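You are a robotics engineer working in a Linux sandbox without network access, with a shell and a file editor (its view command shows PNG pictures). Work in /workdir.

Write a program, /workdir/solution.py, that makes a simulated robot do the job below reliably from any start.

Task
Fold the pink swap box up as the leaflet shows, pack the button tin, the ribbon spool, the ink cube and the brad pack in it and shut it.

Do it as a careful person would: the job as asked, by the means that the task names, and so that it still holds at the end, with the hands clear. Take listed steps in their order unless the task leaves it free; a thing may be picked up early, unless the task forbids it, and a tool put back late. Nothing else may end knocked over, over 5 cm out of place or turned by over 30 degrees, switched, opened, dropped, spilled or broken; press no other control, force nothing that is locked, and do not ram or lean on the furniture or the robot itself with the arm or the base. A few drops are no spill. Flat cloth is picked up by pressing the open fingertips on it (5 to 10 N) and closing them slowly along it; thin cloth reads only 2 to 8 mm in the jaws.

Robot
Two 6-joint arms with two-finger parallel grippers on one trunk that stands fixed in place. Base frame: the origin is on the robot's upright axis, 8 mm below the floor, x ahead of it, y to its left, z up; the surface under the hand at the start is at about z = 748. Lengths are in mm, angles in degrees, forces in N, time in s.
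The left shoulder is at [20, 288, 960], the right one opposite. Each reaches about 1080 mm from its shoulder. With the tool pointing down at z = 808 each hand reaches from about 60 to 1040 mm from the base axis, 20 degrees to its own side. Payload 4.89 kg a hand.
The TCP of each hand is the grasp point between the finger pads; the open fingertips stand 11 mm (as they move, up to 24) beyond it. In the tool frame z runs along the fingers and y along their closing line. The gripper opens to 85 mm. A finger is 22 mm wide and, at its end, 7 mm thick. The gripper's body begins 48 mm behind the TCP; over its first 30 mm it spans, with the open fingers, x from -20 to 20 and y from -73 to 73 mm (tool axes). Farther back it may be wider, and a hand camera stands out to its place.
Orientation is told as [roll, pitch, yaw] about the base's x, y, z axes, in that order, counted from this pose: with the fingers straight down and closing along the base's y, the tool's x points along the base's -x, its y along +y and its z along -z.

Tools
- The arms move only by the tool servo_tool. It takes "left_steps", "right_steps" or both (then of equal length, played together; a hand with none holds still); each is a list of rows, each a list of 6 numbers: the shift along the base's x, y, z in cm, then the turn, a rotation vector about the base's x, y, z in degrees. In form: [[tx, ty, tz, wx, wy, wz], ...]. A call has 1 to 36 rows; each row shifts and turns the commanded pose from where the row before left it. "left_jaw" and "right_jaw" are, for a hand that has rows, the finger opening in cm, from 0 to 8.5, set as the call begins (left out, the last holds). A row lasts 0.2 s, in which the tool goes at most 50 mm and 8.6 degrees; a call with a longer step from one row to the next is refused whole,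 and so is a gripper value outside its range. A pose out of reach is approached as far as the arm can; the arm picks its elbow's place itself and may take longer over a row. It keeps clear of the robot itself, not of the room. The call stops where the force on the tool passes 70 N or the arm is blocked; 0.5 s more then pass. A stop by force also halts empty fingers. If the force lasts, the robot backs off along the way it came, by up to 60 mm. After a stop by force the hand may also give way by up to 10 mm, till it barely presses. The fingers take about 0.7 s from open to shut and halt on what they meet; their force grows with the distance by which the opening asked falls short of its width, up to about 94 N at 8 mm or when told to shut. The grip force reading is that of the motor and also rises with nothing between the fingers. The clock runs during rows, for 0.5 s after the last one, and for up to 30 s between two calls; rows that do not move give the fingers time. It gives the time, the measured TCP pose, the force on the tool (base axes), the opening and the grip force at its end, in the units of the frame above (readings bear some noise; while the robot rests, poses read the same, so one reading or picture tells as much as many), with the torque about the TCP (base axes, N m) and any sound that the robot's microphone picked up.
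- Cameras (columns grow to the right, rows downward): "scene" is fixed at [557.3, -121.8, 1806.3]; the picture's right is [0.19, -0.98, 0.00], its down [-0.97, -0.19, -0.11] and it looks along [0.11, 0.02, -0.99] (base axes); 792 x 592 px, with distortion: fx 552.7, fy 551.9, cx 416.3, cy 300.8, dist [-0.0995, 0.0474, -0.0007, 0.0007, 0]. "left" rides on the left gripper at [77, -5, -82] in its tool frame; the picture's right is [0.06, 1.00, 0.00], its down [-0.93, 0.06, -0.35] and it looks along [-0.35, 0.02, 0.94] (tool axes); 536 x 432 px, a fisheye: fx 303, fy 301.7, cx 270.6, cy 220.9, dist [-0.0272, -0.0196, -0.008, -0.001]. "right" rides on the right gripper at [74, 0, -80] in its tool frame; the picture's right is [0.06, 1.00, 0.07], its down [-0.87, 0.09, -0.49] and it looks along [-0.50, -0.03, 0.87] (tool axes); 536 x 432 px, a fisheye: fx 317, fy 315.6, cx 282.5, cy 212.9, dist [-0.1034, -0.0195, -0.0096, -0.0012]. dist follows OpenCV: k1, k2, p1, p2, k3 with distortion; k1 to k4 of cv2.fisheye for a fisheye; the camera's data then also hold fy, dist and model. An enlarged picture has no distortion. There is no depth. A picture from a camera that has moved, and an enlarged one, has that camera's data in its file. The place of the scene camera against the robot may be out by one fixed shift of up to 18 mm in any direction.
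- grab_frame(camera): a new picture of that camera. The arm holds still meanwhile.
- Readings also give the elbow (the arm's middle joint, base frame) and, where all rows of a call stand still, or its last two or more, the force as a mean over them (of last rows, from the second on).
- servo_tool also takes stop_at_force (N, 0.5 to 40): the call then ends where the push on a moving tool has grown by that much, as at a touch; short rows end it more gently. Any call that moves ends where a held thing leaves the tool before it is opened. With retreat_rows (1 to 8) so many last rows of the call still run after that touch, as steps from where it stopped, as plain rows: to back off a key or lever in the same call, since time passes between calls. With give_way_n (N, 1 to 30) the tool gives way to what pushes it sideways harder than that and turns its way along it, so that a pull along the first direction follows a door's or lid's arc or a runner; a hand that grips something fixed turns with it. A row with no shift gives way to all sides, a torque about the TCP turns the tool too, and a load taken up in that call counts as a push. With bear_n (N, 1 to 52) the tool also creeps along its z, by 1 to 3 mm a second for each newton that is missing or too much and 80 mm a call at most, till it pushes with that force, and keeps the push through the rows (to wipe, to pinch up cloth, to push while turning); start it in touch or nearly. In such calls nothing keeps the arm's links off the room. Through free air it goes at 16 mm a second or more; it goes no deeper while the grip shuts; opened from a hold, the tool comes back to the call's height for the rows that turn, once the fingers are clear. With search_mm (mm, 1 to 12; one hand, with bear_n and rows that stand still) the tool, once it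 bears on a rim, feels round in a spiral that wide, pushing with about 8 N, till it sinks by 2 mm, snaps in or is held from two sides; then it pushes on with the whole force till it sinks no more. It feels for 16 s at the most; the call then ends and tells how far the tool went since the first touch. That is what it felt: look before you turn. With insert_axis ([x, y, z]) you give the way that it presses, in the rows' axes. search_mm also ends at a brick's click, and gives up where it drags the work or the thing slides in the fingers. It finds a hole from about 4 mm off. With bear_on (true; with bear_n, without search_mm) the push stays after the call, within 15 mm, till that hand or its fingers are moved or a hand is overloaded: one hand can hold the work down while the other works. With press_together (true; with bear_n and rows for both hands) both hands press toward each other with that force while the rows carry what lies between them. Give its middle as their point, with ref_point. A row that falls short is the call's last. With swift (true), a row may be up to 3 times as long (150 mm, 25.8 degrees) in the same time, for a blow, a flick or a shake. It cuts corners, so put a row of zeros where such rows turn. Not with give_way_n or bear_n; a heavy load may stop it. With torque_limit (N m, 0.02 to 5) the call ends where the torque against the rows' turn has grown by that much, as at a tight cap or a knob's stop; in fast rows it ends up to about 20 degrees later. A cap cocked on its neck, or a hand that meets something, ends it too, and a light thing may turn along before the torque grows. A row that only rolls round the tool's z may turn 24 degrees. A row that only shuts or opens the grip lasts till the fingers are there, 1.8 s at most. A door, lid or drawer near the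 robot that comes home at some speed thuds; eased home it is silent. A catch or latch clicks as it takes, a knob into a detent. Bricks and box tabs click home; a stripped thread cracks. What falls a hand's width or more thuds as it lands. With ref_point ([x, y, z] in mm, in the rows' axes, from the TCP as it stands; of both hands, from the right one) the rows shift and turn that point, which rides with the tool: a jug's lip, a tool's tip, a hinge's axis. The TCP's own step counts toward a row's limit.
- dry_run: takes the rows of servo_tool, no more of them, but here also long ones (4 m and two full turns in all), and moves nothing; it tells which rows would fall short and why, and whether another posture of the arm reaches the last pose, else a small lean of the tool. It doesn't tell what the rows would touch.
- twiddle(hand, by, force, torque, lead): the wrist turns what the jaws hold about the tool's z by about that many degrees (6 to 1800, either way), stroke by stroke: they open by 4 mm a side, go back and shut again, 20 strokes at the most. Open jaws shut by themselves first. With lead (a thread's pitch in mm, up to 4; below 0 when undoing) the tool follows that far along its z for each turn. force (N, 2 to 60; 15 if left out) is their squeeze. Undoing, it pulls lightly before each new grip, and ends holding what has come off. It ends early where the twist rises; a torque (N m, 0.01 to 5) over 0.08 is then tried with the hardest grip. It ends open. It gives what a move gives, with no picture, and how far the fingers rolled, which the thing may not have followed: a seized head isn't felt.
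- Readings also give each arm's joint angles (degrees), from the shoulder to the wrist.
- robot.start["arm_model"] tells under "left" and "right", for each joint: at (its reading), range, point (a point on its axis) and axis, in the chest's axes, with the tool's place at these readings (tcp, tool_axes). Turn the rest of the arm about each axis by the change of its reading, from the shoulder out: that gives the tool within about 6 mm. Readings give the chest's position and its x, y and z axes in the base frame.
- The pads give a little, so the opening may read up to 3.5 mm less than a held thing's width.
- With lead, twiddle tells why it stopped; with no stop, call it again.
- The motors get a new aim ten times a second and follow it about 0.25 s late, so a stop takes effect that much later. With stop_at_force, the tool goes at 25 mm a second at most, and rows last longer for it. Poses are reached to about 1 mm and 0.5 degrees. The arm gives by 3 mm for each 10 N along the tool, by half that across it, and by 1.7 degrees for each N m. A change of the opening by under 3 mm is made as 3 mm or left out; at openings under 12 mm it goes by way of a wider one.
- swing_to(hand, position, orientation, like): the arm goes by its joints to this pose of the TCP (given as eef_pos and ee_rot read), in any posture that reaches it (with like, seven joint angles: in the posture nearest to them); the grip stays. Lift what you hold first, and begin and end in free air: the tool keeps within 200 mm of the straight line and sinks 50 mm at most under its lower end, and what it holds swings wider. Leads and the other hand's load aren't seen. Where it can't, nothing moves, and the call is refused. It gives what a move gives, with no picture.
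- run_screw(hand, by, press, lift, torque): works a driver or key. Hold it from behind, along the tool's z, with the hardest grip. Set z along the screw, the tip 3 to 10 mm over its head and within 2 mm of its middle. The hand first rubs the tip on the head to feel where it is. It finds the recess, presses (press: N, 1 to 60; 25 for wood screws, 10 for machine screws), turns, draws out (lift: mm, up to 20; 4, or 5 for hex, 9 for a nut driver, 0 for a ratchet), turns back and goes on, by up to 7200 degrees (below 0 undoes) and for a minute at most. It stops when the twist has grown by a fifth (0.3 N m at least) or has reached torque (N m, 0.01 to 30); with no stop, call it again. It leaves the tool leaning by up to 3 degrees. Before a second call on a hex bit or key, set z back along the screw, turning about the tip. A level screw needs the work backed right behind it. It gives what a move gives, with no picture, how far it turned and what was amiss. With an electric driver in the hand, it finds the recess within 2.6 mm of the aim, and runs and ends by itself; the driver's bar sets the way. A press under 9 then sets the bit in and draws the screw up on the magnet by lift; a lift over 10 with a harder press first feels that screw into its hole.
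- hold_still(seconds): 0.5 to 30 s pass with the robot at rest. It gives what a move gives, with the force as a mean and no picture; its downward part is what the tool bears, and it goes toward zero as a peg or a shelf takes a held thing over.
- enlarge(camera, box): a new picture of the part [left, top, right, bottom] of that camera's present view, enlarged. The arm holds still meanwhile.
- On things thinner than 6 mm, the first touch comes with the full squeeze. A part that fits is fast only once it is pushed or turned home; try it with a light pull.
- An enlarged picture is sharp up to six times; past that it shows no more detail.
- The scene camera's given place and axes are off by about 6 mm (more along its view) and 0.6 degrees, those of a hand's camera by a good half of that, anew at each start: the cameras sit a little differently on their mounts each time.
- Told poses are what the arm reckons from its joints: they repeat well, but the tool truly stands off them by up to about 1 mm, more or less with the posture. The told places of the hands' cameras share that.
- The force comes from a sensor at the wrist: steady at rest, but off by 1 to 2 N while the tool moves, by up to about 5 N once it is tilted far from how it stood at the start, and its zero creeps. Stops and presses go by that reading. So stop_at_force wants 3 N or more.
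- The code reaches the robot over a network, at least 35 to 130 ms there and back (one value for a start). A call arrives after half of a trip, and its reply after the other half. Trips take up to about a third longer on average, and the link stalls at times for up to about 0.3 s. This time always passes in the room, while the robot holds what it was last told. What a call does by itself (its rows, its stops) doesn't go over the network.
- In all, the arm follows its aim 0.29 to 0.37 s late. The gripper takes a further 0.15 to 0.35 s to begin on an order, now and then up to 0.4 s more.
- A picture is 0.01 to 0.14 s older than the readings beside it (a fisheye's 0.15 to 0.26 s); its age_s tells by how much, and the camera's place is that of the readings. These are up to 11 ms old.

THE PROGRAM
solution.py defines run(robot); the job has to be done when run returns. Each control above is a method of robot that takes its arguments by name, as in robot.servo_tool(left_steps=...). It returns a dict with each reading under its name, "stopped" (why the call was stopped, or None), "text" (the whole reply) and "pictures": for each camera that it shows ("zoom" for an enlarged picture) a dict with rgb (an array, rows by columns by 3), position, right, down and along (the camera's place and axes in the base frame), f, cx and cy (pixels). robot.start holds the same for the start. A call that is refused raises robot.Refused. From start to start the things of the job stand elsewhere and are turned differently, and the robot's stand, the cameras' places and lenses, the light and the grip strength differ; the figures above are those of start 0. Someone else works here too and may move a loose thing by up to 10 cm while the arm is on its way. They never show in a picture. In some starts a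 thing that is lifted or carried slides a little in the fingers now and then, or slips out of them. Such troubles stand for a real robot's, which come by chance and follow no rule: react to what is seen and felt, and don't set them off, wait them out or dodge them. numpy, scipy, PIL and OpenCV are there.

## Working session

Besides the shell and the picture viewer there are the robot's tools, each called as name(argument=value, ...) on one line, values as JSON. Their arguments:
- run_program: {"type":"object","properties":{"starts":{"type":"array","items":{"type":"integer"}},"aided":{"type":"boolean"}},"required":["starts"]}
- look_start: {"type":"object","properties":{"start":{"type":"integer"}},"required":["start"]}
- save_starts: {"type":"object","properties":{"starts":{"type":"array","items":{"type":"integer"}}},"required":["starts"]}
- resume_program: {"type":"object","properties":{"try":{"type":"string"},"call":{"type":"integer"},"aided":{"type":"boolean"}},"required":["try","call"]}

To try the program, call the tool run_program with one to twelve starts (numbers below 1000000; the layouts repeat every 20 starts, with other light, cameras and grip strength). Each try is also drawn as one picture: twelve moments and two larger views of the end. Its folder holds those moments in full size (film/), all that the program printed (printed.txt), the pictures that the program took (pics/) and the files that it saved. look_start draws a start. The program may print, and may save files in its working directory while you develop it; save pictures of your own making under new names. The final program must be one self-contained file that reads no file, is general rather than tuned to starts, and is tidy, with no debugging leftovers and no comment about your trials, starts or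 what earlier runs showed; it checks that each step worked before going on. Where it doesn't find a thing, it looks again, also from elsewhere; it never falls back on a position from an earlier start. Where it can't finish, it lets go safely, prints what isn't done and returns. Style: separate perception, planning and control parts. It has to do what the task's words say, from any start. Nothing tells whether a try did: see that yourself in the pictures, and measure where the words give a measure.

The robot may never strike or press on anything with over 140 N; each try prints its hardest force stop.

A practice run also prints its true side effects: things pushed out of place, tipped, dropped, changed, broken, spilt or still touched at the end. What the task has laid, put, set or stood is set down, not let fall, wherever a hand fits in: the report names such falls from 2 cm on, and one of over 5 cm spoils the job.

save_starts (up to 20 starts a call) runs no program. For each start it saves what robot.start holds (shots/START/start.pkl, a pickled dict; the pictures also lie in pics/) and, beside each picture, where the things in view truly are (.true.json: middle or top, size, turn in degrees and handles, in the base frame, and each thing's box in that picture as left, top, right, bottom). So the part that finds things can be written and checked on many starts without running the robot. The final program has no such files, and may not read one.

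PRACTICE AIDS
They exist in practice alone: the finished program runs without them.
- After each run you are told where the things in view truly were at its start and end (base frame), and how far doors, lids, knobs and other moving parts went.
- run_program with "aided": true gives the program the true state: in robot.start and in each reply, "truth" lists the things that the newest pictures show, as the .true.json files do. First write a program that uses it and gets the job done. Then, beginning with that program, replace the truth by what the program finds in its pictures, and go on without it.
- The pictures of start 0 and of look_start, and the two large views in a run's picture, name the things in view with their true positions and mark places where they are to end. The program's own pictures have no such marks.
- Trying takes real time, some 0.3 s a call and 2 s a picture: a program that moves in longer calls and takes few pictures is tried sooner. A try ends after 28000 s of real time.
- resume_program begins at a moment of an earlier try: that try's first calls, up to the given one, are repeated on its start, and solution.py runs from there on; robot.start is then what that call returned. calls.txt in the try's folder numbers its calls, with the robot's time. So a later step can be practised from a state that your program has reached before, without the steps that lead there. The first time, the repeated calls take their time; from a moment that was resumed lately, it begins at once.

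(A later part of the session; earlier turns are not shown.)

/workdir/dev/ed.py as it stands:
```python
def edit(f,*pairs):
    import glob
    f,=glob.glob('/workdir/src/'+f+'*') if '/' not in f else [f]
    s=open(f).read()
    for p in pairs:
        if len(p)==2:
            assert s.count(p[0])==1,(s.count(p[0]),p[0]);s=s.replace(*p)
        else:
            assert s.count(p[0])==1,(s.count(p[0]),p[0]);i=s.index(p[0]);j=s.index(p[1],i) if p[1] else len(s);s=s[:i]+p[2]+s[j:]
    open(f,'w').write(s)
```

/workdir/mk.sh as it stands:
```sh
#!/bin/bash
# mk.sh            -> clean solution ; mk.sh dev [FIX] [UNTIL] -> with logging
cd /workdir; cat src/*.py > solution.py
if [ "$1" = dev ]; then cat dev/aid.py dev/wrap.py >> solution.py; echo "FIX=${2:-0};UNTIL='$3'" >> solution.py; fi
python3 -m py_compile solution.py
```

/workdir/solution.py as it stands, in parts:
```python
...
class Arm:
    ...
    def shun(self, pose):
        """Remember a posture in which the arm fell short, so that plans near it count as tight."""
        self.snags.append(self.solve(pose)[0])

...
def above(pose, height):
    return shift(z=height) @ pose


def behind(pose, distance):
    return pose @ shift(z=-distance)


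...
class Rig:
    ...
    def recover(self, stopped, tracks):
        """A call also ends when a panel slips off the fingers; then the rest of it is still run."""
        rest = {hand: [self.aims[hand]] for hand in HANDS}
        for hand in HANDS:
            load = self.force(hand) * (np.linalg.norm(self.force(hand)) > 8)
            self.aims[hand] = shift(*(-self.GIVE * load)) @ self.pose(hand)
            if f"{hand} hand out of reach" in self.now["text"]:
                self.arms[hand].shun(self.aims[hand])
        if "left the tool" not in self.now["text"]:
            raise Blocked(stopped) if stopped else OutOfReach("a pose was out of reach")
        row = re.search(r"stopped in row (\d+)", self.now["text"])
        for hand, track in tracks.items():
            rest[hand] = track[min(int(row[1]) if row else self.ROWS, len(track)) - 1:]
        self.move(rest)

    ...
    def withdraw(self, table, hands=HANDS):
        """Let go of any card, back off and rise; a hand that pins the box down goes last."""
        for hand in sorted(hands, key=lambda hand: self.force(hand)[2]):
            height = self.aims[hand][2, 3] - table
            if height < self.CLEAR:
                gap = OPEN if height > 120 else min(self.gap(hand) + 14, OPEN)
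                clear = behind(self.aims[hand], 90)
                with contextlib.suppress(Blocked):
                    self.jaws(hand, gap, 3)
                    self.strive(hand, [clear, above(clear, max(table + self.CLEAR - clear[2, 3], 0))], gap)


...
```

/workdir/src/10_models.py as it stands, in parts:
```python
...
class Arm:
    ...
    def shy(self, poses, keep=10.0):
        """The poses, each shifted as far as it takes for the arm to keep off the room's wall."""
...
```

```bash
cd /workdir && python3 - <<'E'
exec(open('dev/ed.py').read())
edit('50',('''                clear = behind(self.aims[hand], 90)
''','''                clear = behind(self.aims[hand], 90)
                way = self.arms[hand].shy([clear, above(clear, max(table + self.CLEAR - clear[2, 3], 0))])
'''),('''[clear, above(clear, max(table + self.CLEAR - clear[2, 3], 0))], gap)''','''way, gap)'''),
('''            if f"{hand} hand out of reach" in self.now["text"]:
''','''            if re.search(f"{hand} hand( out of reach|.*the arm was blocked)", self.now["text"]):
'''))
edit('10',('''"""Remember a posture in which the arm fell short, so that plans near it count as tight."""''','''"""Remember a posture in which the arm got no further, so that plans near it count as tight."""'''))
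E
./mk.sh && awk 'length>110' solution.py; cp solution.py dev/solution_131.py; rm -rf dev/src_131; cp -r src dev/src_131; cat dev/lean.py >> solution.py; python3 -m py_compile solution.py
```

```text
(no output)
```

run_program(starts=[489,501,494,493,504,503,490,495,505,500])

```text
start 489: the program ran to its end; ended at 798 s after 456 calls; force stops 0; side effects: none; picture: runs/131_start489/film.png
truly, at the start (base frame, mm): pink swap box middle [544.0, 93.0, 747.0], turned -70.0 degrees; button tin middle [441.0, -205.0, 761.0], turned 14.0 degrees; pink swap box inside top [545.0, 94.0, 748.0], turned -70.0 degrees; ribbon spool middle [474.0, -332.0, 761.0], turned 78.0 degrees; ink cube middle [434.0, -261.0, 761.0], turned -11.0 degrees; brad pack middle [524.0, -224.0, 760.0], turned -120.0 degrees; pink swap box right side middle [583.0, -17.0, 747.0], turned to 0.0 degrees (shut 90.0, open 0.0); pink swap box back wall middle [644.0, 129.0, 747.0], turned to -0.0 degrees (shut 90.0, open 0.0); pink swap box front wall middle [443.0, 57.0, 747.0], turned to -0.0 degrees (shut 90.0, open 0.0); pink swap box right back ear middle [683.0, 19.0, 747.0], turned to 0.0 degrees (shut 90.0, open 0.0); pink swap box right front ear middle [482.0, -53.0, 747.0], turned to -0.0 degrees (shut 90.0, open 0.0); pink swap box wall top middle [417.0, 47.0, 747.0], turned to -0.0 degrees (shut 90.0, open 0.0); pink swap box left side middle [505.0, 203.0, 747.0], turned to 0.0 degrees (shut 90.0, open 0.0); pink swap box inner wall middle [390.0, 38.0, 747.0], turned to -0.0 degrees (shut 90.0, open 0.0); pink swap box left back ear middle [605.0, 238.0, 747.0], turned to 0.0 degrees (shut 90.0, open 0.0); supplies board middle [471.0, -258.0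, 748.0], turned -120.0 degrees
truly, at the end (base frame, mm): pink swap box middle [508.0, 40.0, 747.0], turned -25.0 degrees; button tin middle [471.0, 27.0, 758.0], turned 20.0 degrees; pink swap box inside top [509.0, 42.0, 748.0], turned -25.0 degrees; ribbon spool middle [496.0, 89.0, 758.0], turned 83.0 degrees; ink cube middle [527.0, -2.0, 758.0], turned -25.0 degrees; brad pack middle [556.0, 61.0, 757.0], turned -115.0 degrees; pink swap box wall top middle [474.0, -31.0, 796.0], turned to 93.3 degrees (shut 90.0, open 0.0); pink swap box left back ear middle [485.0, 138.0, 771.0], turned to 89.5 degrees (shut 90.0, open 0.0); pink swap box front wall middle [473.0, -34.0, 772.0], turned to 89.5 degrees (shut 90.0, open 0.0); pink swap box left lid wing middle [432.0, 81.0, 774.0], turned to 93.6 degrees (shut 90.0, open 0.0); pink swap box inner wall middle [476.0, -27.0, 772.0], turned to 85.9 degrees (shut 90.0, open 0.0); pink swap box left side middle [426.0, 79.0, 772.0], turned to 91.3 degrees (shut 90.0, open 0.0); pink swap box left front ear middle [419.0, -4.0, 771.0], turned to 89.6 degrees (shut 90.0, open 0.0); pink swap box lid flap middle [478.0, -23.0, 770.0], turned to 85.2 degrees (shut 90.0, open 0.0); pink swap box lid middle [511.0, 47.0, 794.0], turned to 94.5 degrees (shut 90.0, open 0.0); pink swap box back wall middle [543.0, 115.0, 772.0], turned to 87.6 degrees (shut 90.0, open 0.0)
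truly, parts that move: pink swap box right side turns from 90 (shut) to 0 (open) degrees: 0 at the start, 0 to 158.8 on the way, 90.2 at the end; pink swap box back wall turns from 90 (shut) to 0 (open) degrees: -0 at the start, -0.1 to 90.5 on the way, 87.6 at the end; pink swap box front wall turns from 90 (shut) to 0 (open) degrees: -0 at the start, -0 to 90.5 on the way, 89.5 at the end; pink swap box right back ear turns from 90 (shut) to 0 (open) degrees: 0 at the start, -71.7 to 150.7 on the way, 89.5 at the end; pink swap box right front ear turns from 90 (shut) to 0 (open) degrees: -0 at the start, -71.8 to 147.4 on the way, 89.6 at the end; pink swap box wall top turns from 90 (shut) to 0 (open) degrees: -0 at the start, -0 to 98.7 on the way, 93.3 at the end; pink swap box left side turns from 90 (shut) to 0 (open) degrees: 0 at the start, 0 to 160 on the way, 91.3 at the end; pink swap box inner wall turns from 90 (shut) to 0 (open) degrees: -0 at the start, -0 to 111.9 on the way, 85.9 at the end
 wall -86.0 592 used 592 start 11
The box is folded, packed and shut.

start 501: the program ran to its end; ended at 804 s after 473 calls; force stops 0; side effects: none; picture: runs/131_start501/film.png
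truly, at the start (base frame, mm): pink swap box middle [570.0, 82.0, 737.0], turned 7.0 degrees; button tin middle [551.0, -240.0, 751.0], turned -163.0 degrees; pink swap box inside top [570.0, 84.0, 738.0], turned 7.0 degrees; ribbon spool middle [431.0, -270.0, 751.0], turned -162.0 degrees; ink cube middle [487.0, -202.0, 751.0], turned -45.0 degrees; brad pack middle [519.0, -313.0, 751.0], turned 20.0 degrees; pink swap box back wall middle [557.0, 188.0, 737.0], turned to -0.0 degrees (shut 90.0, open 0.0); pink swap box left side middle [454.0, 68.0, 737.0], turned to 0.0 degrees (shut 90.0, open 0.0); pink swap box front wall middle [583.0, -24.0, 737.0], turned to -0.0 degrees (shut 90.0, open 0.0); pink swap box right side middle [686.0, 97.0, 737.0], turned to 0.0 degrees (shut 90.0, open 0.0); pink swap box left back ear middle [441.0, 174.0, 737.0], turned to 0.0 degrees (shut 90.0, open 0.0); supplies board middle [508.0, -251.0, 738.0], turned 156.0 degrees; pink swap box wall top middle [586.0, -52.0, 737.0], turned to -0.0 degrees (shut 90.0, open 0.0); pink swap box left front ear middle [467.0, -39.0, 737.0], turned to -0.0 degrees (shut 90.0, open 0.0); pink swap box right back ear middle [673.0, 202.0, 737.0], turned to 0.0 degrees (shut 90.0, open 0.0); pink swap box inner wall middle [590.0, -80.0, 737.0], turned to -0.0 degrees (shut 90.0, open 0.0)
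truly, at the end (base frame, mm): pink swap box middle [576.0, 84.0, 737.0], turned -54.0 degrees; button tin middle [534.0, 89.0, 748.0], turned -154.0 degrees; pink swap box inside top [578.0, 85.0, 738.0], turned -54.0 degrees; ribbon spool middle [585.0, 130.0, 748.0], turned -155.0 degrees; ink cube middle [572.0, 38.0, 748.0], turned -54.0 degrees; brad pack middle [628.0, 78.0, 748.0], turned 36.0 degrees; pink swap box wall top middle [513.0, 38.0, 787.0], turned to 93.1 degrees (shut 90.0, open 0.0); pink swap box right front ear middle [549.0, -12.0, 762.0], turned to 89.6 degrees (shut 90.0, open 0.0); pink swap box left side middle [523.0, 158.0, 762.0], turned to 91.4 degrees (shut 90.0, open 0.0); pink swap box left lid wing middle [530.0, 156.0, 764.0], turned to 95.0 degrees (shut 90.0, open 0.0); pink swap box front wall middle [510.0, 36.0, 762.0], turned to 89.4 degrees (shut 90.0, open 0.0); pink swap box inner wall middle [516.0, 40.0, 762.0], turned to 86.1 degrees (shut 90.0, open 0.0); pink swap box lid flap middle [519.0, 43.0, 760.0], turned to 84.9 degrees (shut 90.0, open 0.0); pink swap box left back ear middle [603.0, 181.0, 761.0], turned to 89.5 degrees (shut 90.0, open 0.0); pink swap box lid middle [582.0, 88.0, 783.0], turned to 94.8 degrees (shut 90.0, open 0.0); pink swap box right side middle [630.0, 10.0, 762.0], turned to 90.0 degrees (shut 90.0, open 0.0)
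truly, parts that move: pink swap box back wall turns from 90 (shut) to 0 (open) degrees: -0 at the start, -1.1 to 90.5 on the way, 87.7 at the end; pink swap box left side turns from 90 (shut) to 0 (open) degrees: 0 at the start, 0 to 159.9 on the way, 91.4 at the end; pink swap box front wall turns from 90 (shut) to 0 (open) degrees: -0 at the start, -0 to 90.5 on the way, 89.4 at the end; pink swap box right side turns from 90 (shut) to 0 (open) degrees: 0 at the start, 0 to 158.8 on the way, 90 at the end; pink swap box left back ear turns from 90 (shut) to 0 (open) degrees: 0 at the start, -75.2 to 155.3 on the way, 89.5 at the end; pink swap box wall top turns from 90 (shut) to 0 (open) degrees: -0 at the start, -0 to 98.4 on the way, 93.1 at the end; pink swap box left front ear turns from 90 (shut) to 0 (open) degrees: -0 at the start, -75.3 to 151.7 on the way, 89.6 at the end; pink swap box right back ear turns from 90 (shut) to 0 (open) degrees: 0 at the start, -71.8 to 147.9 on the way, 89.5 at the end
 wall -85.0 600 used 600 start 43
 blocked pack ink cube t=661 the thing slipped out of the fingers
 blocked pack brad pack t=715 the fingers met something on their way down to the brad pack
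The box is folded, packed and shut.

start 494: the program ran to its end; ended at 878 s after 506 calls; force stops 0; side effects: none; picture: runs/131_start494/film.png
truly, at the start (base frame, mm): pink swap box middle [503.0, -179.0, 750.0], turned -55.0 degrees; button tin middle [374.0, -430.0, 765.0], turned 73.0 degrees; pink swap box inside top [505.0, -178.0, 752.0], turned -55.0 degrees; ribbon spool middle [415.0, -574.0, 765.0], turned -76.0 degrees; ink cube middle [342.0, -563.0, 765.0], turned 160.0 degrees; brad pack middle [440.0, -466.0, 764.0], turned 127.0 degrees; supplies board middle [405.0, -509.0, 752.0], turned -108.0 degrees; pink swap box right front ear middle [481.0, -336.0, 750.0], turned to -0.0 degrees (shut 90.0, open 0.0); pink swap box left back ear middle [525.0, -23.0, 750.0], turned to 0.0 degrees (shut 90.0, open 0.0); pink swap box inner wall middle [369.0, -271.0, 750.0], turned to -0.0 degrees (shut 90.0, open 0.0); pink swap box left lid wing middle [617.0, 28.0, 750.0], turned to 0.0 degrees (shut 90.0, open 0.0); pink swap box wall top middle [392.0, -256.0, 750.0], turned to -0.0 degrees (shut 90.0, open 0.0); pink swap box back wall middle [591.0, -118.0, 750.0], turned to -0.0 degrees (shut 90.0, open 0.0); pink swap box front wall middle [416.0, -240.0, 750.0], turned to -0.0 degrees (shut 90.0, open 0.0); pink swap box lid middle [675.0, -61.0, 750.0], turned to 0.0 degrees (shut 90.0, open 0.0); pink swap box left side middle [437.0, -83.0, 750.0], turned to 0.0 degrees (shut 90.0, open 0.0)
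truly, at the end (base frame, mm): pink swap box middle [545.0, -143.0, 750.0], turned -150.0 degrees; button tin middle [559.0, -106.0, 762.0], turned 74.0 degrees; pink swap box inside top [546.0, -144.0, 752.0], turned -150.0 degrees; ribbon spool middle [589.0, -158.0, 762.0], turned -75.0 degrees; ink cube middle [500.0, -132.0, 762.0], turned 119.0 degrees; brad pack middle [534.0, -192.0, 761.0], turned 119.0 degrees; pink swap box wall top middle [506.0, -75.0, 800.0], turned to 89.6 degrees (shut 90.0, open 0.0); pink swap box right lid wing middle [474.0, -189.0, 778.0], turned to 94.6 degrees (shut 90.0, open 0.0); pink swap box right side middle [466.0, -188.0, 776.0], turned to 90.2 degrees (shut 90.0, open 0.0); pink swap box front wall middle [505.0, -72.0, 776.0], turned to 89.4 degrees (shut 90.0, open 0.0); pink swap box inner wall middle [508.0, -78.0, 776.0], turned to 89.6 degrees (shut 90.0, open 0.0); pink swap box right back ear middle [530.0, -242.0, 775.0], turned to 89.5 degrees (shut 90.0, open 0.0); pink swap box lid flap middle [510.0, -82.0, 773.0], turned to 84.9 degrees (shut 90.0, open 0.0); pink swap box lid middle [549.0, -149.0, 797.0], turned to 94.8 degrees (shut 90.0, open 0.0); pink swap box back wall middle [587.0, -214.0, 776.0], turned to 87.7 degrees (shut 90.0, open 0.0); pink swap box left lid wing middle [621.0, -104.0, 778.0], turned to 95.6 degrees (shut 90.0, open 0.0)
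truly, parts that move: pink swap box right front ear turns from 90 (shut) to 0 (open) degrees: -0 at the start, -72.6 to 148.8 on the way, 89.6 at the end; pink swap box left back ear turns from 90 (shut) to 0 (open) degrees: 0 at the start, -74.6 to 152.1 on the way, 89.5 at the end; pink swap box inner wall turns from 90 (shut) to 0 (open) degrees: -0 at the start, -0 to 116.7 on the way, 89.6 at the end; pink swap box left lid wing turns from 90 (shut) to 0 (open) degrees: 0 at the start, 0 to 164 on the way, 95.6 at the end; pink swap box wall top turns from 90 (shut) to 0 (open) degrees: -0 at the start, -0 to 98.4 on the way, 89.6 at the end; pink swap box back wall turns from 90 (shut) to 0 (open) degrees: -0 at the start, -0.2 to 90.5 on the way, 87.7 at the end; pink swap box front wall turns from 90 (shut) to 0 (open) degrees: -0 at the start, -0 to 90.5 on the way, 89.4 at the end; pink swap box lid turns from 90 (shut) to 0 (open) degrees: 0 at the start, -0.1 to 94.8 on the way, 94.8 at the end
 wall -96.0 705 used 705 start 130
 blocked pack brad pack t=769 the fingers closed on nothing
The box is folded, packed and shut.

start 493: the program ran to its end; ended at 893 s after 520 calls; force stops 0; side effects: none; picture: runs/131_start493/film.png
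truly, at the start (base frame, mm): pink swap box middle [486.0, 154.0, 751.0], turned -81.0 degrees; button tin middle [634.0, -194.0, 765.0], turned 137.0 degrees; pink swap box inside top [488.0, 154.0, 753.0], turned -81.0 degrees; ribbon spool middle [616.0, -89.0, 766.0], turned 23.0 degrees; ink cube middle [666.0, -134.0, 765.0], turned 141.0 degrees; brad pack middle [576.0, -155.0, 765.0], turned -14.0 degrees; pink swap box lid middle [692.0, 186.0, 751.0], turned to 0.0 degrees (shut 90.0, open 0.0); pink swap box back wall middle [592.0, 171.0, 751.0], turned to -0.0 degrees (shut 90.0, open 0.0); pink swap box left lid wing middle [679.0, 292.0, 751.0], turned to 0.0 degrees (shut 90.0, open 0.0); pink swap box left back ear middle [573.0, 286.0, 751.0], turned to 0.0 degrees (shut 90.0, open 0.0); pink swap box right lid wing middle [712.0, 82.0, 751.0], turned to 0.0 degrees (shut 90.0, open 0.0); pink swap box right back ear middle [609.0, 55.0, 751.0], turned to 0.0 degrees (shut 90.0, open 0.0); pink swap box lid flap middle [788.0, 202.0, 751.0], turned to 0.0 degrees (shut 90.0, open 0.0); pink swap box left side middle [468.0, 269.0, 751.0], turned to 0.0 degrees (shut 90.0, open 0.0); pink swap box right side middle [504.0, 39.0, 751.0], turned to 0.0 degrees (shut 90.0, open 0.0); supplies board middle [628.0, -142.0, 753.0], turned 38.0 degrees
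truly, at the end (base frame, mm): pink swap box middle [500.0, 117.0, 751.0], turned -67.0 degrees; button tin middle [466.0, 134.0, 762.0], turned 158.0 degrees; pink swap box inside top [502.0, 118.0, 753.0], turned -67.0 degrees; ribbon spool middle [525.0, 160.0, 763.0], turned 15.0 degrees; ink cube middle [488.0, 74.0, 762.0], turned 112.0 degrees; brad pack middle [550.0, 100.0, 762.0], turned 23.0 degrees; pink swap box wall top middle [428.0, 87.0, 801.0], turned to 92.9 degrees (shut 90.0, open 0.0); pink swap box right front ear middle [452.0, 30.0, 776.0], turned to 89.6 degrees (shut 90.0, open 0.0); pink swap box left side middle [465.0, 202.0, 776.0], turned to 90.0 degrees (shut 90.0, open 0.0); pink swap box left lid wing middle [472.0, 197.0, 779.0], turned to 97.0 degrees (shut 90.0, open 0.0); pink swap box front wall middle [425.0, 86.0, 776.0], turned to 89.4 degrees (shut 90.0, open 0.0); pink swap box right side middle [535.0, 33.0, 776.0], turned to 90.1 degrees (shut 90.0, open 0.0); pink swap box right lid wing middle [537.0, 40.0, 779.0], turned to 96.2 degrees (shut 90.0, open 0.0); pink swap box inner wall middle [431.0, 89.0, 776.0], turned to 86.3 degrees (shut 90.0, open 0.0); pink swap box lid flap middle [435.0, 90.0, 776.0], turned to 85.5 degrees (shut 90.0, open 0.0); pink swap box lid middle [507.0, 120.0, 799.0], turned to 94.2 degrees (shut 90.0, open 0.0)
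truly, parts that move: pink swap box lid turns from 90 (shut) to 0 (open) degrees: 0 at the start, 0 to 94.2 on the way, 94.2 at the end; pink swap box back wall turns from 90 (shut) to 0 (open) degrees: -0 at the start, -0.2 to 89.8 on the way, 87.6 at the end; pink swap box left lid wing turns from 90 (shut) to 0 (open) degrees: 0 at the start, 0 to 166.1 on the way, 97 at the end; pink swap box left back ear turns from 90 (shut) to 0 (open) degrees: 0 at the start, -74.3 to 150.9 on the way, 89.5 at the end; pink swap box right lid wing turns from 90 (shut) to 0 (open) degrees: 0 at the start, 0 to 164.8 on the way, 96.2 at the end; pink swap box right back ear turns from 90 (shut) to 0 (open) degrees: 0 at the start, -71.3 to 152.6 on the way, 89.5 at the end; pink swap box lid flap turns from 90 (shut) to 0 (open) degrees: 0 at the start, -2.4 to 115.8 on the way, 85.5 at the end; pink swap box left side turns from 90 (shut) to 0 (open) degrees: 0 at the start, 0 to 159.6 on the way, 90 at the end
 wall -83.0 597 used 597 start 49
 blocked pack brad pack t=784 the thing slipped out of the fingers
The box is folded, packed and shut.

start 504: the program ran to its end; ended at 831 s after 448 calls; force stops 0; side effects: none; picture: runs/131_start504/film.png
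truly, at the start (base frame, mm): pink swap box middle [565.0, 141.0, 734.0], turned -13.0 degrees; button tin middle [577.0, -287.0, 748.0], turned 39.0 degrees; pink swap box inside top [566.0, 143.0, 736.0], turned -13.0 degrees; ribbon spool middle [639.0, -171.0, 749.0], turned -131.0 degrees; ink cube middle [648.0, -253.0, 748.0], turned 100.0 degrees; brad pack middle [554.0, -194.0, 748.0], turned -144.0 degrees; pink swap box left side middle [452.0, 168.0, 734.0], turned to 0.0 degrees (shut 90.0, open 0.0); pink swap box front wall middle [541.0, 37.0, 734.0], turned to -0.0 degrees (shut 90.0, open 0.0); pink swap box back wall middle [590.0, 245.0, 734.0], turned to -0.0 degrees (shut 90.0, open 0.0); pink swap box wall top middle [534.0, 10.0, 734.0], turned to -0.0 degrees (shut 90.0, open 0.0); pink swap box right side middle [679.0, 115.0, 734.0], turned to 0.0 degrees (shut 90.0, open 0.0); pink swap box left front ear middle [427.0, 63.0, 734.0], turned to -0.0 degrees (shut 90.0, open 0.0); pink swap box left back ear middle [476.0, 271.0, 734.0], turned to 0.0 degrees (shut 90.0, open 0.0); pink swap box inner wall middle [528.0, -18.0, 734.0], turned to -0.0 degrees (shut 90.0, open 0.0); supplies board middle [603.0, -240.0, 736.0], turned 19.0 degrees; pink swap box right front ear middle [654.0, 10.0, 734.0], turned to -0.0 degrees (shut 90.0, open 0.0)
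truly, at the end (base frame, mm): pink swap box middle [576.0, 146.0, 734.0], turned -45.0 degrees; button tin middle [534.0, 146.0, 745.0], turned 24.0 degrees; pink swap box inside top [577.0, 147.0, 736.0], turned -45.0 degrees; ribbon spool middle [578.0, 193.0, 746.0], turned -146.0 degrees; ink cube middle [582.0, 100.0, 745.0], turned 135.0 degrees; brad pack middle [626.0, 144.0, 745.0], turned -135.0 degrees; pink swap box wall top middle [521.0, 90.0, 784.0], turned to 93.1 degrees (shut 90.0, open 0.0); pink swap box left side middle [511.0, 210.0, 759.0], turned to 91.4 degrees (shut 90.0, open 0.0); pink swap box left lid wing middle [518.0, 209.0, 762.0], turned to 95.8 degrees (shut 90.0, open 0.0); pink swap box right front ear middle [565.0, 47.0, 759.0], turned to 89.6 degrees (shut 90.0, open 0.0); pink swap box front wall middle [518.0, 88.0, 759.0], turned to 89.4 degrees (shut 90.0, open 0.0); pink swap box inner wall middle [523.0, 93.0, 759.0], turned to 86.0 degrees (shut 90.0, open 0.0); pink swap box lid flap middle [526.0, 96.0, 757.0], turned to 85.0 degrees (shut 90.0, open 0.0); pink swap box left back ear middle [586.0, 246.0, 758.0], turned to 89.5 degrees (shut 90.0, open 0.0); pink swap box lid middle [581.0, 151.0, 781.0], turned to 94.7 degrees (shut 90.0, open 0.0); pink swap box right side middle [641.0, 82.0, 759.0], turned to 90.0 degrees (shut 90.0, open 0.0)
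truly, parts that move: pink swap box left side turns from 90 (shut) to 0 (open) degrees: 0 at the start, 0 to 159.1 on the way, 91.4 at the end; pink swap box front wall turns from 90 (shut) to 0 (open) degrees: -0 at the start, -0 to 90.5 on the way, 89.4 at the end; pink swap box back wall turns from 90 (shut) to 0 (open) degrees: -0 at the start, -0.2 to 90.5 on the way, 87.7 at the end; pink swap box wall top turns from 90 (shut) to 0 (open) degrees: -0 at the start, -0 to 98.2 on the way, 93.1 at the end; pink swap box right side turns from 90 (shut) to 0 (open) degrees: 0 at the start, 0 to 158.5 on the way, 90 at the end; pink swap box left front ear turns from 90 (shut) to 0 (open) degrees: -0 at the start, -72.8 to 151 on the way, 89.6 at the end; pink swap box left back ear turns from 90 (shut) to 0 (open) degrees: 0 at the start, -72.7 to 155.7 on the way, 89.5 at the end; pink swap box inner wall turns from 90 (shut) to 0 (open) degrees: -0 at the start, -0 to 119.6 on the way, 86 at the end
 wall -84.5 595 used 595 start 29
The box is folded, packed and shut.

start 503: the program ran to its end; ended at 835 s after 485 calls; force stops 0; side effects: none; picture: runs/131_start503/film.png
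truly, at the start (base frame, mm): pink swap box middle [583.0, 54.0, 750.0], turned -56.0 degrees; button tin middle [498.0, -277.0, 764.0], turned -164.0 degrees; pink swap box inside top [585.0, 55.0, 752.0], turned -56.0 degrees; ribbon spool middle [620.0, -291.0, 764.0], turned 59.0 degrees; ink cube middle [562.0, -307.0, 765.0], turned 2.0 degrees; brad pack middle [530.0, -212.0, 764.0], turned -130.0 degrees; pink swap box left side middle [519.0, 151.0, 750.0], turned to 0.0 degrees (shut 90.0, open 0.0); pink swap box front wall middle [494.0, -5.0, 750.0], turned to -0.0 degrees (shut 90.0, open 0.0); pink swap box wall top middle [471.0, -21.0, 750.0], turned to -0.0 degrees (shut 90.0, open 0.0); pink swap box back wall middle [672.0, 113.0, 750.0], turned to -0.0 degrees (shut 90.0, open 0.0); supplies board middle [556.0, -278.0, 752.0], turned -37.0 degrees; pink swap box left front ear middle [429.0, 92.0, 750.0], turned to -0.0 degrees (shut 90.0, open 0.0); pink swap box right side middle [648.0, -43.0, 750.0], turned to 0.0 degrees (shut 90.0, open 0.0); pink swap box inner wall middle [448.0, -36.0, 750.0], turned to -0.0 degrees (shut 90.0, open 0.0); pink swap box left back ear middle [607.0, 210.0, 750.0], turned to 0.0 degrees (shut 90.0, open 0.0); pink swap box right front ear middle [558.0, -103.0, 750.0], turned to -0.0 degrees (shut 90.0, open 0.0)
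truly, at the end (base frame, mm): pink swap box middle [576.0, 24.0, 750.0], turned -42.0 degrees; button tin middle [537.0, 25.0, 761.0], turned -146.0 degrees; pink swap box inside top [578.0, 25.0, 752.0], turned -42.0 degrees; ribbon spool middle [581.0, 75.0, 761.0], turned 79.0 degrees; ink cube middle [581.0, -23.0, 762.0], turned -42.0 degrees; brad pack middle [627.0, 27.0, 761.0], turned -132.0 degrees; pink swap box wall top middle [524.0, -34.0, 800.0], turned to 93.0 degrees (shut 90.0, open 0.0); pink swap box left lid wing middle [516.0, 85.0, 778.0], turned to 95.3 degrees (shut 90.0, open 0.0); pink swap box left side middle [509.0, 86.0, 775.0], turned to 90.4 degrees (shut 90.0, open 0.0); pink swap box front wall middle [521.0, -36.0, 775.0], turned to 89.4 degrees (shut 90.0, open 0.0); pink swap box inner wall middle [526.0, -31.0, 775.0], turned to 86.2 degrees (shut 90.0, open 0.0); pink swap box lid flap middle [529.0, -28.0, 774.0], turned to 85.3 degrees (shut 90.0, open 0.0); pink swap box left back ear middle [582.0, 125.0, 775.0], turned to 89.5 degrees (shut 90.0, open 0.0); pink swap box left front ear middle [478.0, 8.0, 775.0], turned to 89.6 degrees (shut 90.0, open 0.0); pink swap box lid middle [581.0, 29.0, 797.0], turned to 94.5 degrees (shut 90.0, open 0.0); pink swap box back wall middle [632.0, 85.0, 775.0], turned to 87.6 degrees (shut 90.0, open 0.0)
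truly, parts that move: pink swap box left side turns from 90 (shut) to 0 (open) degrees: 0 at the start, 0 to 159.8 on the way, 90.4 at the end; pink swap box front wall turns from 90 (shut) to 0 (open) degrees: -0 at the start, -0 to 90.5 on the way, 89.4 at the end; pink swap box wall top turns from 90 (shut) to 0 (open) degrees: -0 at the start, -0 to 98 on the way, 93 at the end; pink swap box back wall turns from 90 (shut) to 0 (open) degrees: -0 at the start, -0.1 to 90.5 on the way, 87.6 at the end; pink swap box left front ear turns from 90 (shut) to 0 (open) degrees: -0 at the start, -74.9 to 147.5 on the way, 89.6 at the end; pink swap box right side turns from 90 (shut) to 0 (open) degrees: 0 at the start, 0 to 159.4 on the way, 89.9 at the end; pink swap box inner wall turns from 90 (shut) to 0 (open) degrees: -0 at the start, -0 to 106.7 on the way, 86.2 at the end; pink swap box left back ear turns from 90 (shut) to 0 (open) degrees: 0 at the start, -74.9 to 149.5 on the way, 89.5 at the end
 wall -89.5 598 used 598 start 2
The box is folded, packed and shut.

start 490: the program ran to its end; ended at 833 s after 456 calls; force stops 0; side effects: none; picture: runs/131_start490/film.png
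truly, at the start (base frame, mm): pink swap box middle [596.0, -17.0, 732.0], turned -74.0 degrees; button tin middle [644.0, -278.0, 745.0], turned 26.0 degrees; pink swap box inside top [598.0, -17.0, 733.0], turned -74.0 degrees; ribbon spool middle [657.0, -419.0, 746.0], turned -134.0 degrees; ink cube middle [597.0, -359.0, 745.0], turned 159.0 degrees; brad pack middle [688.0, -353.0, 745.0], turned -136.0 degrees; pink swap box left side middle [564.0, 95.0, 732.0], turned to 0.0 degrees (shut 90.0, open 0.0); pink swap box left front ear middle [461.0, 65.0, 732.0], turned to -0.0 degrees (shut 90.0, open 0.0); pink swap box left back ear middle [666.0, 124.0, 732.0], turned to 0.0 degrees (shut 90.0, open 0.0); supplies board middle [644.0, -362.0, 733.0], turned -135.0 degrees; pink swap box front wall middle [493.0, -47.0, 732.0], turned to -0.0 degrees (shut 90.0, open 0.0); pink swap box back wall middle [699.0, 12.0, 732.0], turned to -0.0 degrees (shut 90.0, open 0.0); pink swap box wall top middle [466.0, -54.0, 732.0], turned to -0.0 degrees (shut 90.0, open 0.0); pink swap box inner wall middle [439.0, -62.0, 732.0], turned to -0.0 degrees (shut 90.0, open 0.0); pink swap box left lid wing middle [770.0, 143.0, 732.0], turned to 0.0 degrees (shut 90.0, open 0.0); pink swap box right side middle [628.0, -130.0, 732.0], turned to 0.0 degrees (shut 90.0, open 0.0)
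truly, at the end (base frame, mm): pink swap box middle [540.0, -17.0, 732.0], turned -119.0 degrees; button tin middle [532.0, 20.0, 742.0], turned 27.0 degrees; pink swap box inside top [541.0, -18.0, 733.0], turned -119.0 degrees; ribbon spool middle [588.0, -9.0, 744.0], turned 167.0 degrees; ink cube middle [500.0, -35.0, 743.0], turned 151.0 degrees; brad pack middle [554.0, -68.0, 743.0], turned 151.0 degrees; pink swap box wall top middle [471.0, 21.0, 782.0], turned to 92.5 degrees (shut 90.0, open 0.0); pink swap box right lid wing middle [502.0, -94.0, 760.0], turned to 94.1 degrees (shut 90.0, open 0.0); pink swap box right side middle [496.0, -97.0, 757.0], turned to 90.0 degrees (shut 90.0, open 0.0); pink swap box front wall middle [468.0, 23.0, 757.0], turned to 89.4 degrees (shut 90.0, open 0.0); pink swap box inner wall middle [474.0, 19.0, 757.0], turned to 86.7 degrees (shut 90.0, open 0.0); pink swap box lid flap middle [478.0, 17.0, 756.0], turned to 85.5 degrees (shut 90.0, open 0.0); pink swap box right back ear middle [578.0, -110.0, 757.0], turned to 89.5 degrees (shut 90.0, open 0.0); pink swap box lid middle [546.0, -20.0, 780.0], turned to 94.2 degrees (shut 90.0, open 0.0); pink swap box left lid wing middle [585.0, 55.0, 760.0], turned to 97.1 degrees (shut 90.0, open 0.0); pink swap box left side middle [584.0, 63.0, 757.0], turned to 91.1 degrees (shut 90.0, open 0.0)
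truly, parts that move: pink swap box left side turns from 90 (shut) to 0 (open) degrees: 0 at the start, 0 to 159.7 on the way, 91.1 at the end; pink swap box left front ear turns from 90 (shut) to 0 (open) degrees: -0 at the start, -74.9 to 149.2 on the way, 89.6 at the end; pink swap box left back ear turns from 90 (shut) to 0 (open) degrees: 0 at the start, -74.8 to 150.6 on the way, 89.5 at the end; pink swap box front wall turns from 90 (shut) to 0 (open) degrees: -0 at the start, -0 to 90.5 on the way, 89.4 at the end; pink swap box back wall turns from 90 (shut) to 0 (open) degrees: -0 at the start, -0.4 to 90.5 on the way, 87.6 at the end; pink swap box wall top turns from 90 (shut) to 0 (open) degrees: -0 at the start, -0 to 98.5 on the way, 92.5 at the end; pink swap box inner wall turns from 90 (shut) to 0 (open) degrees: -0 at the start, -0 to 118 on the way, 86.7 at the end; pink swap box left lid wing turns from 90 (shut) to 0 (open) degrees: 0 at the start, 0 to 166.7 on the way, 97.1 at the end
 wall -90.0 619 used 619 start -13
The box is folded, packed and shut.

start 495: the program ran to its end; ended at 846 s after 483 calls; force stops 0; side effects: none; picture: runs/131_start495/film.png
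truly, at the start (base frame, mm): pink swap box middle [671.0, 24.0, 739.0], turned 20.0 degrees; button tin middle [696.0, -286.0, 753.0], turned 78.0 degrees; pink swap box inside top [670.0, 26.0, 740.0], turned 20.0 degrees; ribbon spool middle [559.0, -368.0, 753.0], turned 149.0 degrees; ink cube middle [594.0, -253.0, 753.0], turned -5.0 degrees; brad pack middle [646.0, -361.0, 752.0], turned -37.0 degrees; pink swap box left back ear middle [526.0, 85.0, 739.0], turned to 0.0 degrees (shut 90.0, open 0.0); supplies board middle [628.0, -326.0, 740.0], turned 166.0 degrees; pink swap box back wall middle [635.0, 125.0, 739.0], turned to -0.0 degrees (shut 90.0, open 0.0); pink swap box left side middle [561.0, -15.0, 739.0], turned to 0.0 degrees (shut 90.0, open 0.0); pink swap box left lid wing middle [500.0, 188.0, 739.0], turned to 0.0 degrees (shut 90.0, open 0.0); pink swap box lid middle [601.0, 220.0, 739.0], turned to 0.0 degrees (shut 90.0, open 0.0); pink swap box right back ear middle [745.0, 163.0, 739.0], turned to 0.0 degrees (shut 90.0, open 0.0); pink swap box left front ear middle [597.0, -116.0, 739.0], turned to -0.0 degrees (shut 90.0, open 0.0); pink swap box lid flap middle [569.0, 312.0, 739.0], turned to 0.0 degrees (shut 90.0, open 0.0); pink swap box right lid wing middle [700.0, 259.0, 739.0], turned to 0.0 degrees (shut 90.0, open 0.0)
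truly, at the end (base frame, mm): pink swap box middle [686.0, 30.0, 739.0], turned -27.0 degrees; button tin middle [647.0, 20.0, 750.0], turned 78.0 degrees; pink swap box inside top [686.0, 31.0, 740.0], turned -27.0 degrees; ribbon spool middle [674.0, 77.0, 750.0], turned 152.0 degrees; ink cube middle [702.0, -13.0, 750.0], turned -27.0 degrees; brad pack middle [733.0, 48.0, 749.0], turned -117.0 degrees; pink swap box wall top middle [649.0, -40.0, 789.0], turned to 91.3 degrees (shut 90.0, open 0.0); pink swap box left lid wing middle [612.0, 73.0, 767.0], turned to 96.0 degrees (shut 90.0, open 0.0); pink swap box left side middle [605.0, 71.0, 764.0], turned to 91.4 degrees (shut 90.0, open 0.0); pink swap box left front ear middle [595.0, -12.0, 763.0], turned to 89.6 degrees (shut 90.0, open 0.0); pink swap box front wall middle [648.0, -43.0, 764.0], turned to 89.4 degrees (shut 90.0, open 0.0); pink swap box inner wall middle [651.0, -37.0, 764.0], turned to 87.9 degrees (shut 90.0, open 0.0); pink swap box left back ear middle [666.0, 128.0, 763.0], turned to 89.5 degrees (shut 90.0, open 0.0); pink swap box lid flap middle [653.0, -33.0, 763.0], turned to 85.4 degrees (shut 90.0, open 0.0); pink swap box lid middle [689.0, 36.0, 786.0], turned to 94.3 degrees (shut 90.0, open 0.0); pink swap box back wall middle [724.0, 103.0, 764.0], turned to 87.6 degrees (shut 90.0, open 0.0)
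truly, parts that move: pink swap box left back ear turns from 90 (shut) to 0 (open) degrees: 0 at the start, -72 to 151 on the way, 89.5 at the end; pink swap box back wall turns from 90 (shut) to 0 (open) degrees: -0 at the start, -1.4 to 90.5 on the way, 87.6 at the end; pink swap box left side turns from 90 (shut) to 0 (open) degrees: 0 at the start, 0 to 158.8 on the way, 91.4 at the end; pink swap box left lid wing turns from 90 (shut) to 0 (open) degrees: 0 at the start, 0 to 164.9 on the way, 96 at the end; pink swap box lid turns from 90 (shut) to 0 (open) degrees: 0 at the start, -0.1 to 94.3 on the way, 94.3 at the end; pink swap box right back ear turns from 90 (shut) to 0 (open) degrees: 0 at the start, -71.5 to 148.8 on the way, 89.5 at the end; pink swap box left front ear turns from 90 (shut) to 0 (open) degrees: -0 at the start, -72 to 151.4 on the way, 89.6 at the end; pink swap box lid flap turns from 90 (shut) to 0 (open) degrees: 0 at the start, -1.4 to 118.5 on the way, 85.4 at the end
 wall -84.0 653 used 653 start 2
 blocked pack button tin t=606 the fingers closed on nothing
The box is folded, packed and shut.

start 505: the program ran to its end; ended at 837 s after 455 calls; force stops 0; side effects: none; picture: runs/131_start505/film.png
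truly, at the start (base frame, mm): pink swap box middle [506.0, -50.0, 750.0], turned -35.0 degrees; button tin middle [501.0, -291.0, 765.0], turned -13.0 degrees; pink swap box inside top [507.0, -49.0, 752.0], turned -35.0 degrees; ribbon spool middle [617.0, -351.0, 764.0], turned 139.0 degrees; ink cube middle [584.0, -260.0, 764.0], turned -81.0 degrees; brad pack middle [546.0, -365.0, 763.0], turned 142.0 degrees; pink swap box back wall middle [566.0, 38.0, 750.0], turned to -0.0 degrees (shut 90.0, open 0.0); pink swap box lid middle [624.0, 121.0, 750.0], turned to 0.0 degrees (shut 90.0, open 0.0); pink swap box left back ear middle [470.0, 104.0, 750.0], turned to 0.0 degrees (shut 90.0, open 0.0); pink swap box left lid wing middle [539.0, 184.0, 750.0], turned to 0.0 degrees (shut 90.0, open 0.0); pink swap box right back ear middle [662.0, -29.0, 750.0], turned to 0.0 degrees (shut 90.0, open 0.0); pink swap box left side middle [410.0, 16.0, 750.0], turned to 0.0 degrees (shut 90.0, open 0.0); pink swap box right lid wing middle [713.0, 63.0, 750.0], turned to 0.0 degrees (shut 90.0, open 0.0); pink swap box lid flap middle [679.0, 201.0, 750.0], turned to 0.0 degrees (shut 90.0, open 0.0); pink swap box right side middle [602.0, -117.0, 750.0], turned to 0.0 degrees (shut 90.0, open 0.0); supplies board middle [570.0, -330.0, 752.0], turned 109.0 degrees
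truly, at the end (base frame, mm): pink swap box middle [531.0, -34.0, 750.0], turned -20.0 degrees; button tin middle [495.0, -51.0, 762.0], turned -8.0 degrees; pink swap box inside top [532.0, -32.0, 752.0], turned -20.0 degrees; ribbon spool middle [514.0, 9.0, 761.0], turned 148.0 degrees; ink cube middle [553.0, -74.0, 761.0], turned -111.0 degrees; brad pack middle [575.0, -13.0, 760.0], turned 70.0 degrees; pink swap box wall top middle [504.0, -107.0, 800.0], turned to 90.6 degrees (shut 90.0, open 0.0); pink swap box left back ear middle [499.0, 62.0, 775.0], turned to 89.5 degrees (shut 90.0, open 0.0); pink swap box left front ear middle [446.0, -86.0, 775.0], turned to 89.6 degrees (shut 90.0, open 0.0); pink swap box front wall middle [503.0, -111.0, 775.0], turned to 89.4 degrees (shut 90.0, open 0.0); pink swap box inner wall middle [505.0, -104.0, 776.0], turned to 88.6 degrees (shut 90.0, open 0.0); pink swap box lid flap middle [507.0, -100.0, 774.0], turned to 85.1 degrees (shut 90.0, open 0.0); pink swap box left lid wing middle [453.0, 0.0, 778.0], turned to 95.6 degrees (shut 90.0, open 0.0); pink swap box left side middle [445.0, -2.0, 775.0], turned to 90.0 degrees (shut 90.0, open 0.0); pink swap box back wall middle [560.0, 44.0, 775.0], turned to 87.6 degrees (shut 90.0, open 0.0); pink swap box lid middle [534.0, -27.0, 797.0], turned to 94.6 degrees (shut 90.0, open 0.0)
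truly, parts that move: pink swap box back wall turns from 90 (shut) to 0 (open) degrees: -0 at the start, -0.6 to 90.5 on the way, 87.6 at the end; pink swap box lid turns from 90 (shut) to 0 (open) degrees: 0 at the start, -0.2 to 94.6 on the way, 94.6 at the end; pink swap box left back ear turns from 90 (shut) to 0 (open) degrees: 0 at the start, -71.9 to 152.8 on the way, 89.5 at the end; pink swap box left lid wing turns from 90 (shut) to 0 (open) degrees: 0 at the start, 0 to 163.7 on the way, 95.6 at the end; pink swap box right back ear turns from 90 (shut) to 0 (open) degrees: 0 at the start, -72.9 to 150.4 on the way, 89.5 at the end; pink swap box left side turns from 90 (shut) to 0 (open) degrees: 0 at the start, 0 to 158.8 on the way, 90 at the end; pink swap box right lid wing turns from 90 (shut) to 0 (open) degrees: 0 at the start, 0 to 166.3 on the way, 97.2 at the end; pink swap box lid flap turns from 90 (shut) to 0 (open) degrees: 0 at the start, -0.8 to 122.5 on the way, 85.1 at the end
 wall -95.0 593 used 593 start 25
The box is folded, packed and shut.

start 500: the program ran to its end; ended at 796 s after 425 calls; force stops 0; side effects: none; picture: runs/131_start500/film.png
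truly, at the start (base frame, mm): pink swap box middle [647.0, 40.0, 749.0], turned -36.0 degrees; button tin middle [781.0, -318.0, 763.0], turned -160.0 degrees; pink swap box inside top [648.0, 41.0, 751.0], turned -36.0 degrees; ribbon spool middle [644.0, -390.0, 763.0], turned 150.0 degrees; ink cube middle [686.0, -268.0, 763.0], turned -159.0 degrees; brad pack middle [728.0, -400.0, 762.0], turned 73.0 degrees; pink swap box left side middle [553.0, 108.0, 749.0], turned to 0.0 degrees (shut 90.0, open 0.0); pink swap box left back ear middle [615.0, 194.0, 749.0], turned to 0.0 degrees (shut 90.0, open 0.0); pink swap box back wall middle [710.0, 126.0, 749.0], turned to -0.0 degrees (shut 90.0, open 0.0); pink swap box left front ear middle [490.0, 21.0, 749.0], turned to -0.0 degrees (shut 90.0, open 0.0); pink swap box left lid wing middle [685.0, 274.0, 749.0], turned to 0.0 degrees (shut 90.0, open 0.0); pink swap box front wall middle [585.0, -47.0, 749.0], turned to -0.0 degrees (shut 90.0, open 0.0); pink swap box lid middle [770.0, 209.0, 749.0], turned to 0.0 degrees (shut 90.0, open 0.0); pink swap box wall top middle [568.0, -70.0, 749.0], turned to -0.0 degrees (shut 90.0, open 0.0); pink swap box right side middle [742.0, -28.0, 749.0], turned to 0.0 degrees (shut 90.0, open 0.0); pink swap box right back ear middle [804.0, 58.0, 749.0], turned to 0.0 degrees (shut 90.0, open 0.0)
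truly, at the end (base frame, mm): pink swap box middle [660.0, 33.0, 749.0], turned -36.0 degrees; button tin middle [621.0, 29.0, 761.0], turned -166.0 degrees; pink swap box inside top [661.0, 34.0, 751.0], turned -36.0 degrees; ribbon spool middle [657.0, 82.0, 760.0], turned 145.0 degrees; ink cube middle [670.0, -13.0, 761.0], turned -126.0 degrees; brad pack middle [709.0, 42.0, 759.0], turned 54.0 degrees; pink swap box wall top middle [614.0, -30.0, 799.0], turned to 91.2 degrees (shut 90.0, open 0.0); pink swap box left lid wing middle [594.0, 87.0, 776.0], turned to 96.6 degrees (shut 90.0, open 0.0); pink swap box left side middle [586.0, 87.0, 774.0], turned to 90.4 degrees (shut 90.0, open 0.0); pink swap box front wall middle [612.0, -33.0, 774.0], turned to 89.4 degrees (shut 90.0, open 0.0); pink swap box inner wall middle [616.0, -27.0, 774.0], turned to 88.0 degrees (shut 90.0, open 0.0); pink swap box lid flap middle [619.0, -24.0, 772.0], turned to 84.9 degrees (shut 90.0, open 0.0); pink swap box left front ear middle [564.0, 6.0, 774.0], turned to 89.6 degrees (shut 90.0, open 0.0); pink swap box left back ear middle [655.0, 134.0, 774.0], turned to 89.5 degrees (shut 90.0, open 0.0); pink swap box lid middle [664.0, 39.0, 796.0], turned to 94.8 degrees (shut 90.0, open 0.0); pink swap box back wall middle [709.0, 100.0, 774.0], turned to 87.7 degrees (shut 90.0, open 0.0)
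truly, parts that move: pink swap box left side turns from 90 (shut) to 0 (open) degrees: 0 at the start, 0 to 159.5 on the way, 90.4 at the end; pink swap box left back ear turns from 90 (shut) to 0 (open) degrees: 0 at the start, -74 to 152.5 on the way, 89.5 at the end; pink swap box back wall turns from 90 (shut) to 0 (open) degrees: -0 at the start, -0.6 to 90.5 on the way, 87.7 at the end; pink swap box left front ear turns from 90 (shut) to 0 (open) degrees: -0 at the start, -74 to 147.8 on the way, 89.6 at the end; pink swap box left lid wing turns from 90 (shut) to 0 (open) degrees: 0 at the start, 0 to 166.2 on the way, 96.6 at the end; pink swap box front wall turns from 90 (shut) to 0 (open) degrees: -0 at the start, -0 to 90.5 on the way, 89.4 at the end; pink swap box lid turns from 90 (shut) to 0 (open) degrees: 0 at the start, -0.1 to 94.8 on the way, 94.8 at the end; pink swap box wall top turns from 90 (shut) to 0 (open) degrees: -0 at the start, -0 to 98.3 on the way, 91.2 at the end
 wall -86.5 650 used 650 start 69
The box is folded, packed and shut.
```

```bash
cd /workdir && ls && cat mk.sh && wc -l solution.py dev/solution_131.py dev/lean.py && cat dev/lean.py
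```

```text
__pycache__
dev
itemset
last.sh
mk.sh
mock.sh
p.sh
pics
q.sh
rs.sh
runs
shots
solution.py
src
start0
#!/bin/bash
# mk.sh            -> clean solution ; mk.sh dev [FIX] [UNTIL] -> with logging
cd /workdir; cat src/*.py > solution.py
if [ "$1" = dev ]; then cat dev/aid.py dev/wrap.py >> solution.py; echo "FIX=${2:-0};UNTIL='$3'" >> solution.py; fi
python3 -m py_compile solution.py
  2555 solution.py
  2524 dev/solution_131.py
    31 dev/lean.py
  5110 total


_run = run
def run(robot):
    seen = {"n": 0, "near": 999.0}
    note, attempt, note_wall = Rig.note, Job.attempt, Planner.note_wall
    def noted(rig, reply):
        note(rig, reply)
        for line in reply["text"].splitlines():
            if ("leant" in line or "blocked" in line or "thud" in line or "hardest press" in line and not line.endswith(" 0 N")) and line not in seen:
                seen[line] = 1
                print(" t=%.0f" % reply["t"], line)
    def attempted(job, step):
        def st(k):
            try:
                ok = step(k)
                if not ok: print(" again", getattr(step, "func", step).__name__, *getattr(step, "args", ()))
                return ok
            except Blocked as e:
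                print(" blocked", getattr(step, "func", step).__name__, *getattr(step, "args", ()), "t=%.0f" % job.rig.now["t"], e)
                raise
        return attempt(job, st)
    balls = Rig(robot).balls()
    def walled(planner, wall):
        note_wall(planner, wall)
        if wall.distance: print(" wall %.1f %.0f used %.0f start %.0f" % (atan2(wall.way[1], wall.way[0]), wall.distance, planner.wall.distance, wall.clearance(*balls).min()))
    Rig.note, Job.attempt, Planner.note_wall = noted, attempted, walled
    try:
        _run(robot)
    finally:
        Rig.note, Job.attempt, Planner.note_wall = note, attempt, note_wall
```

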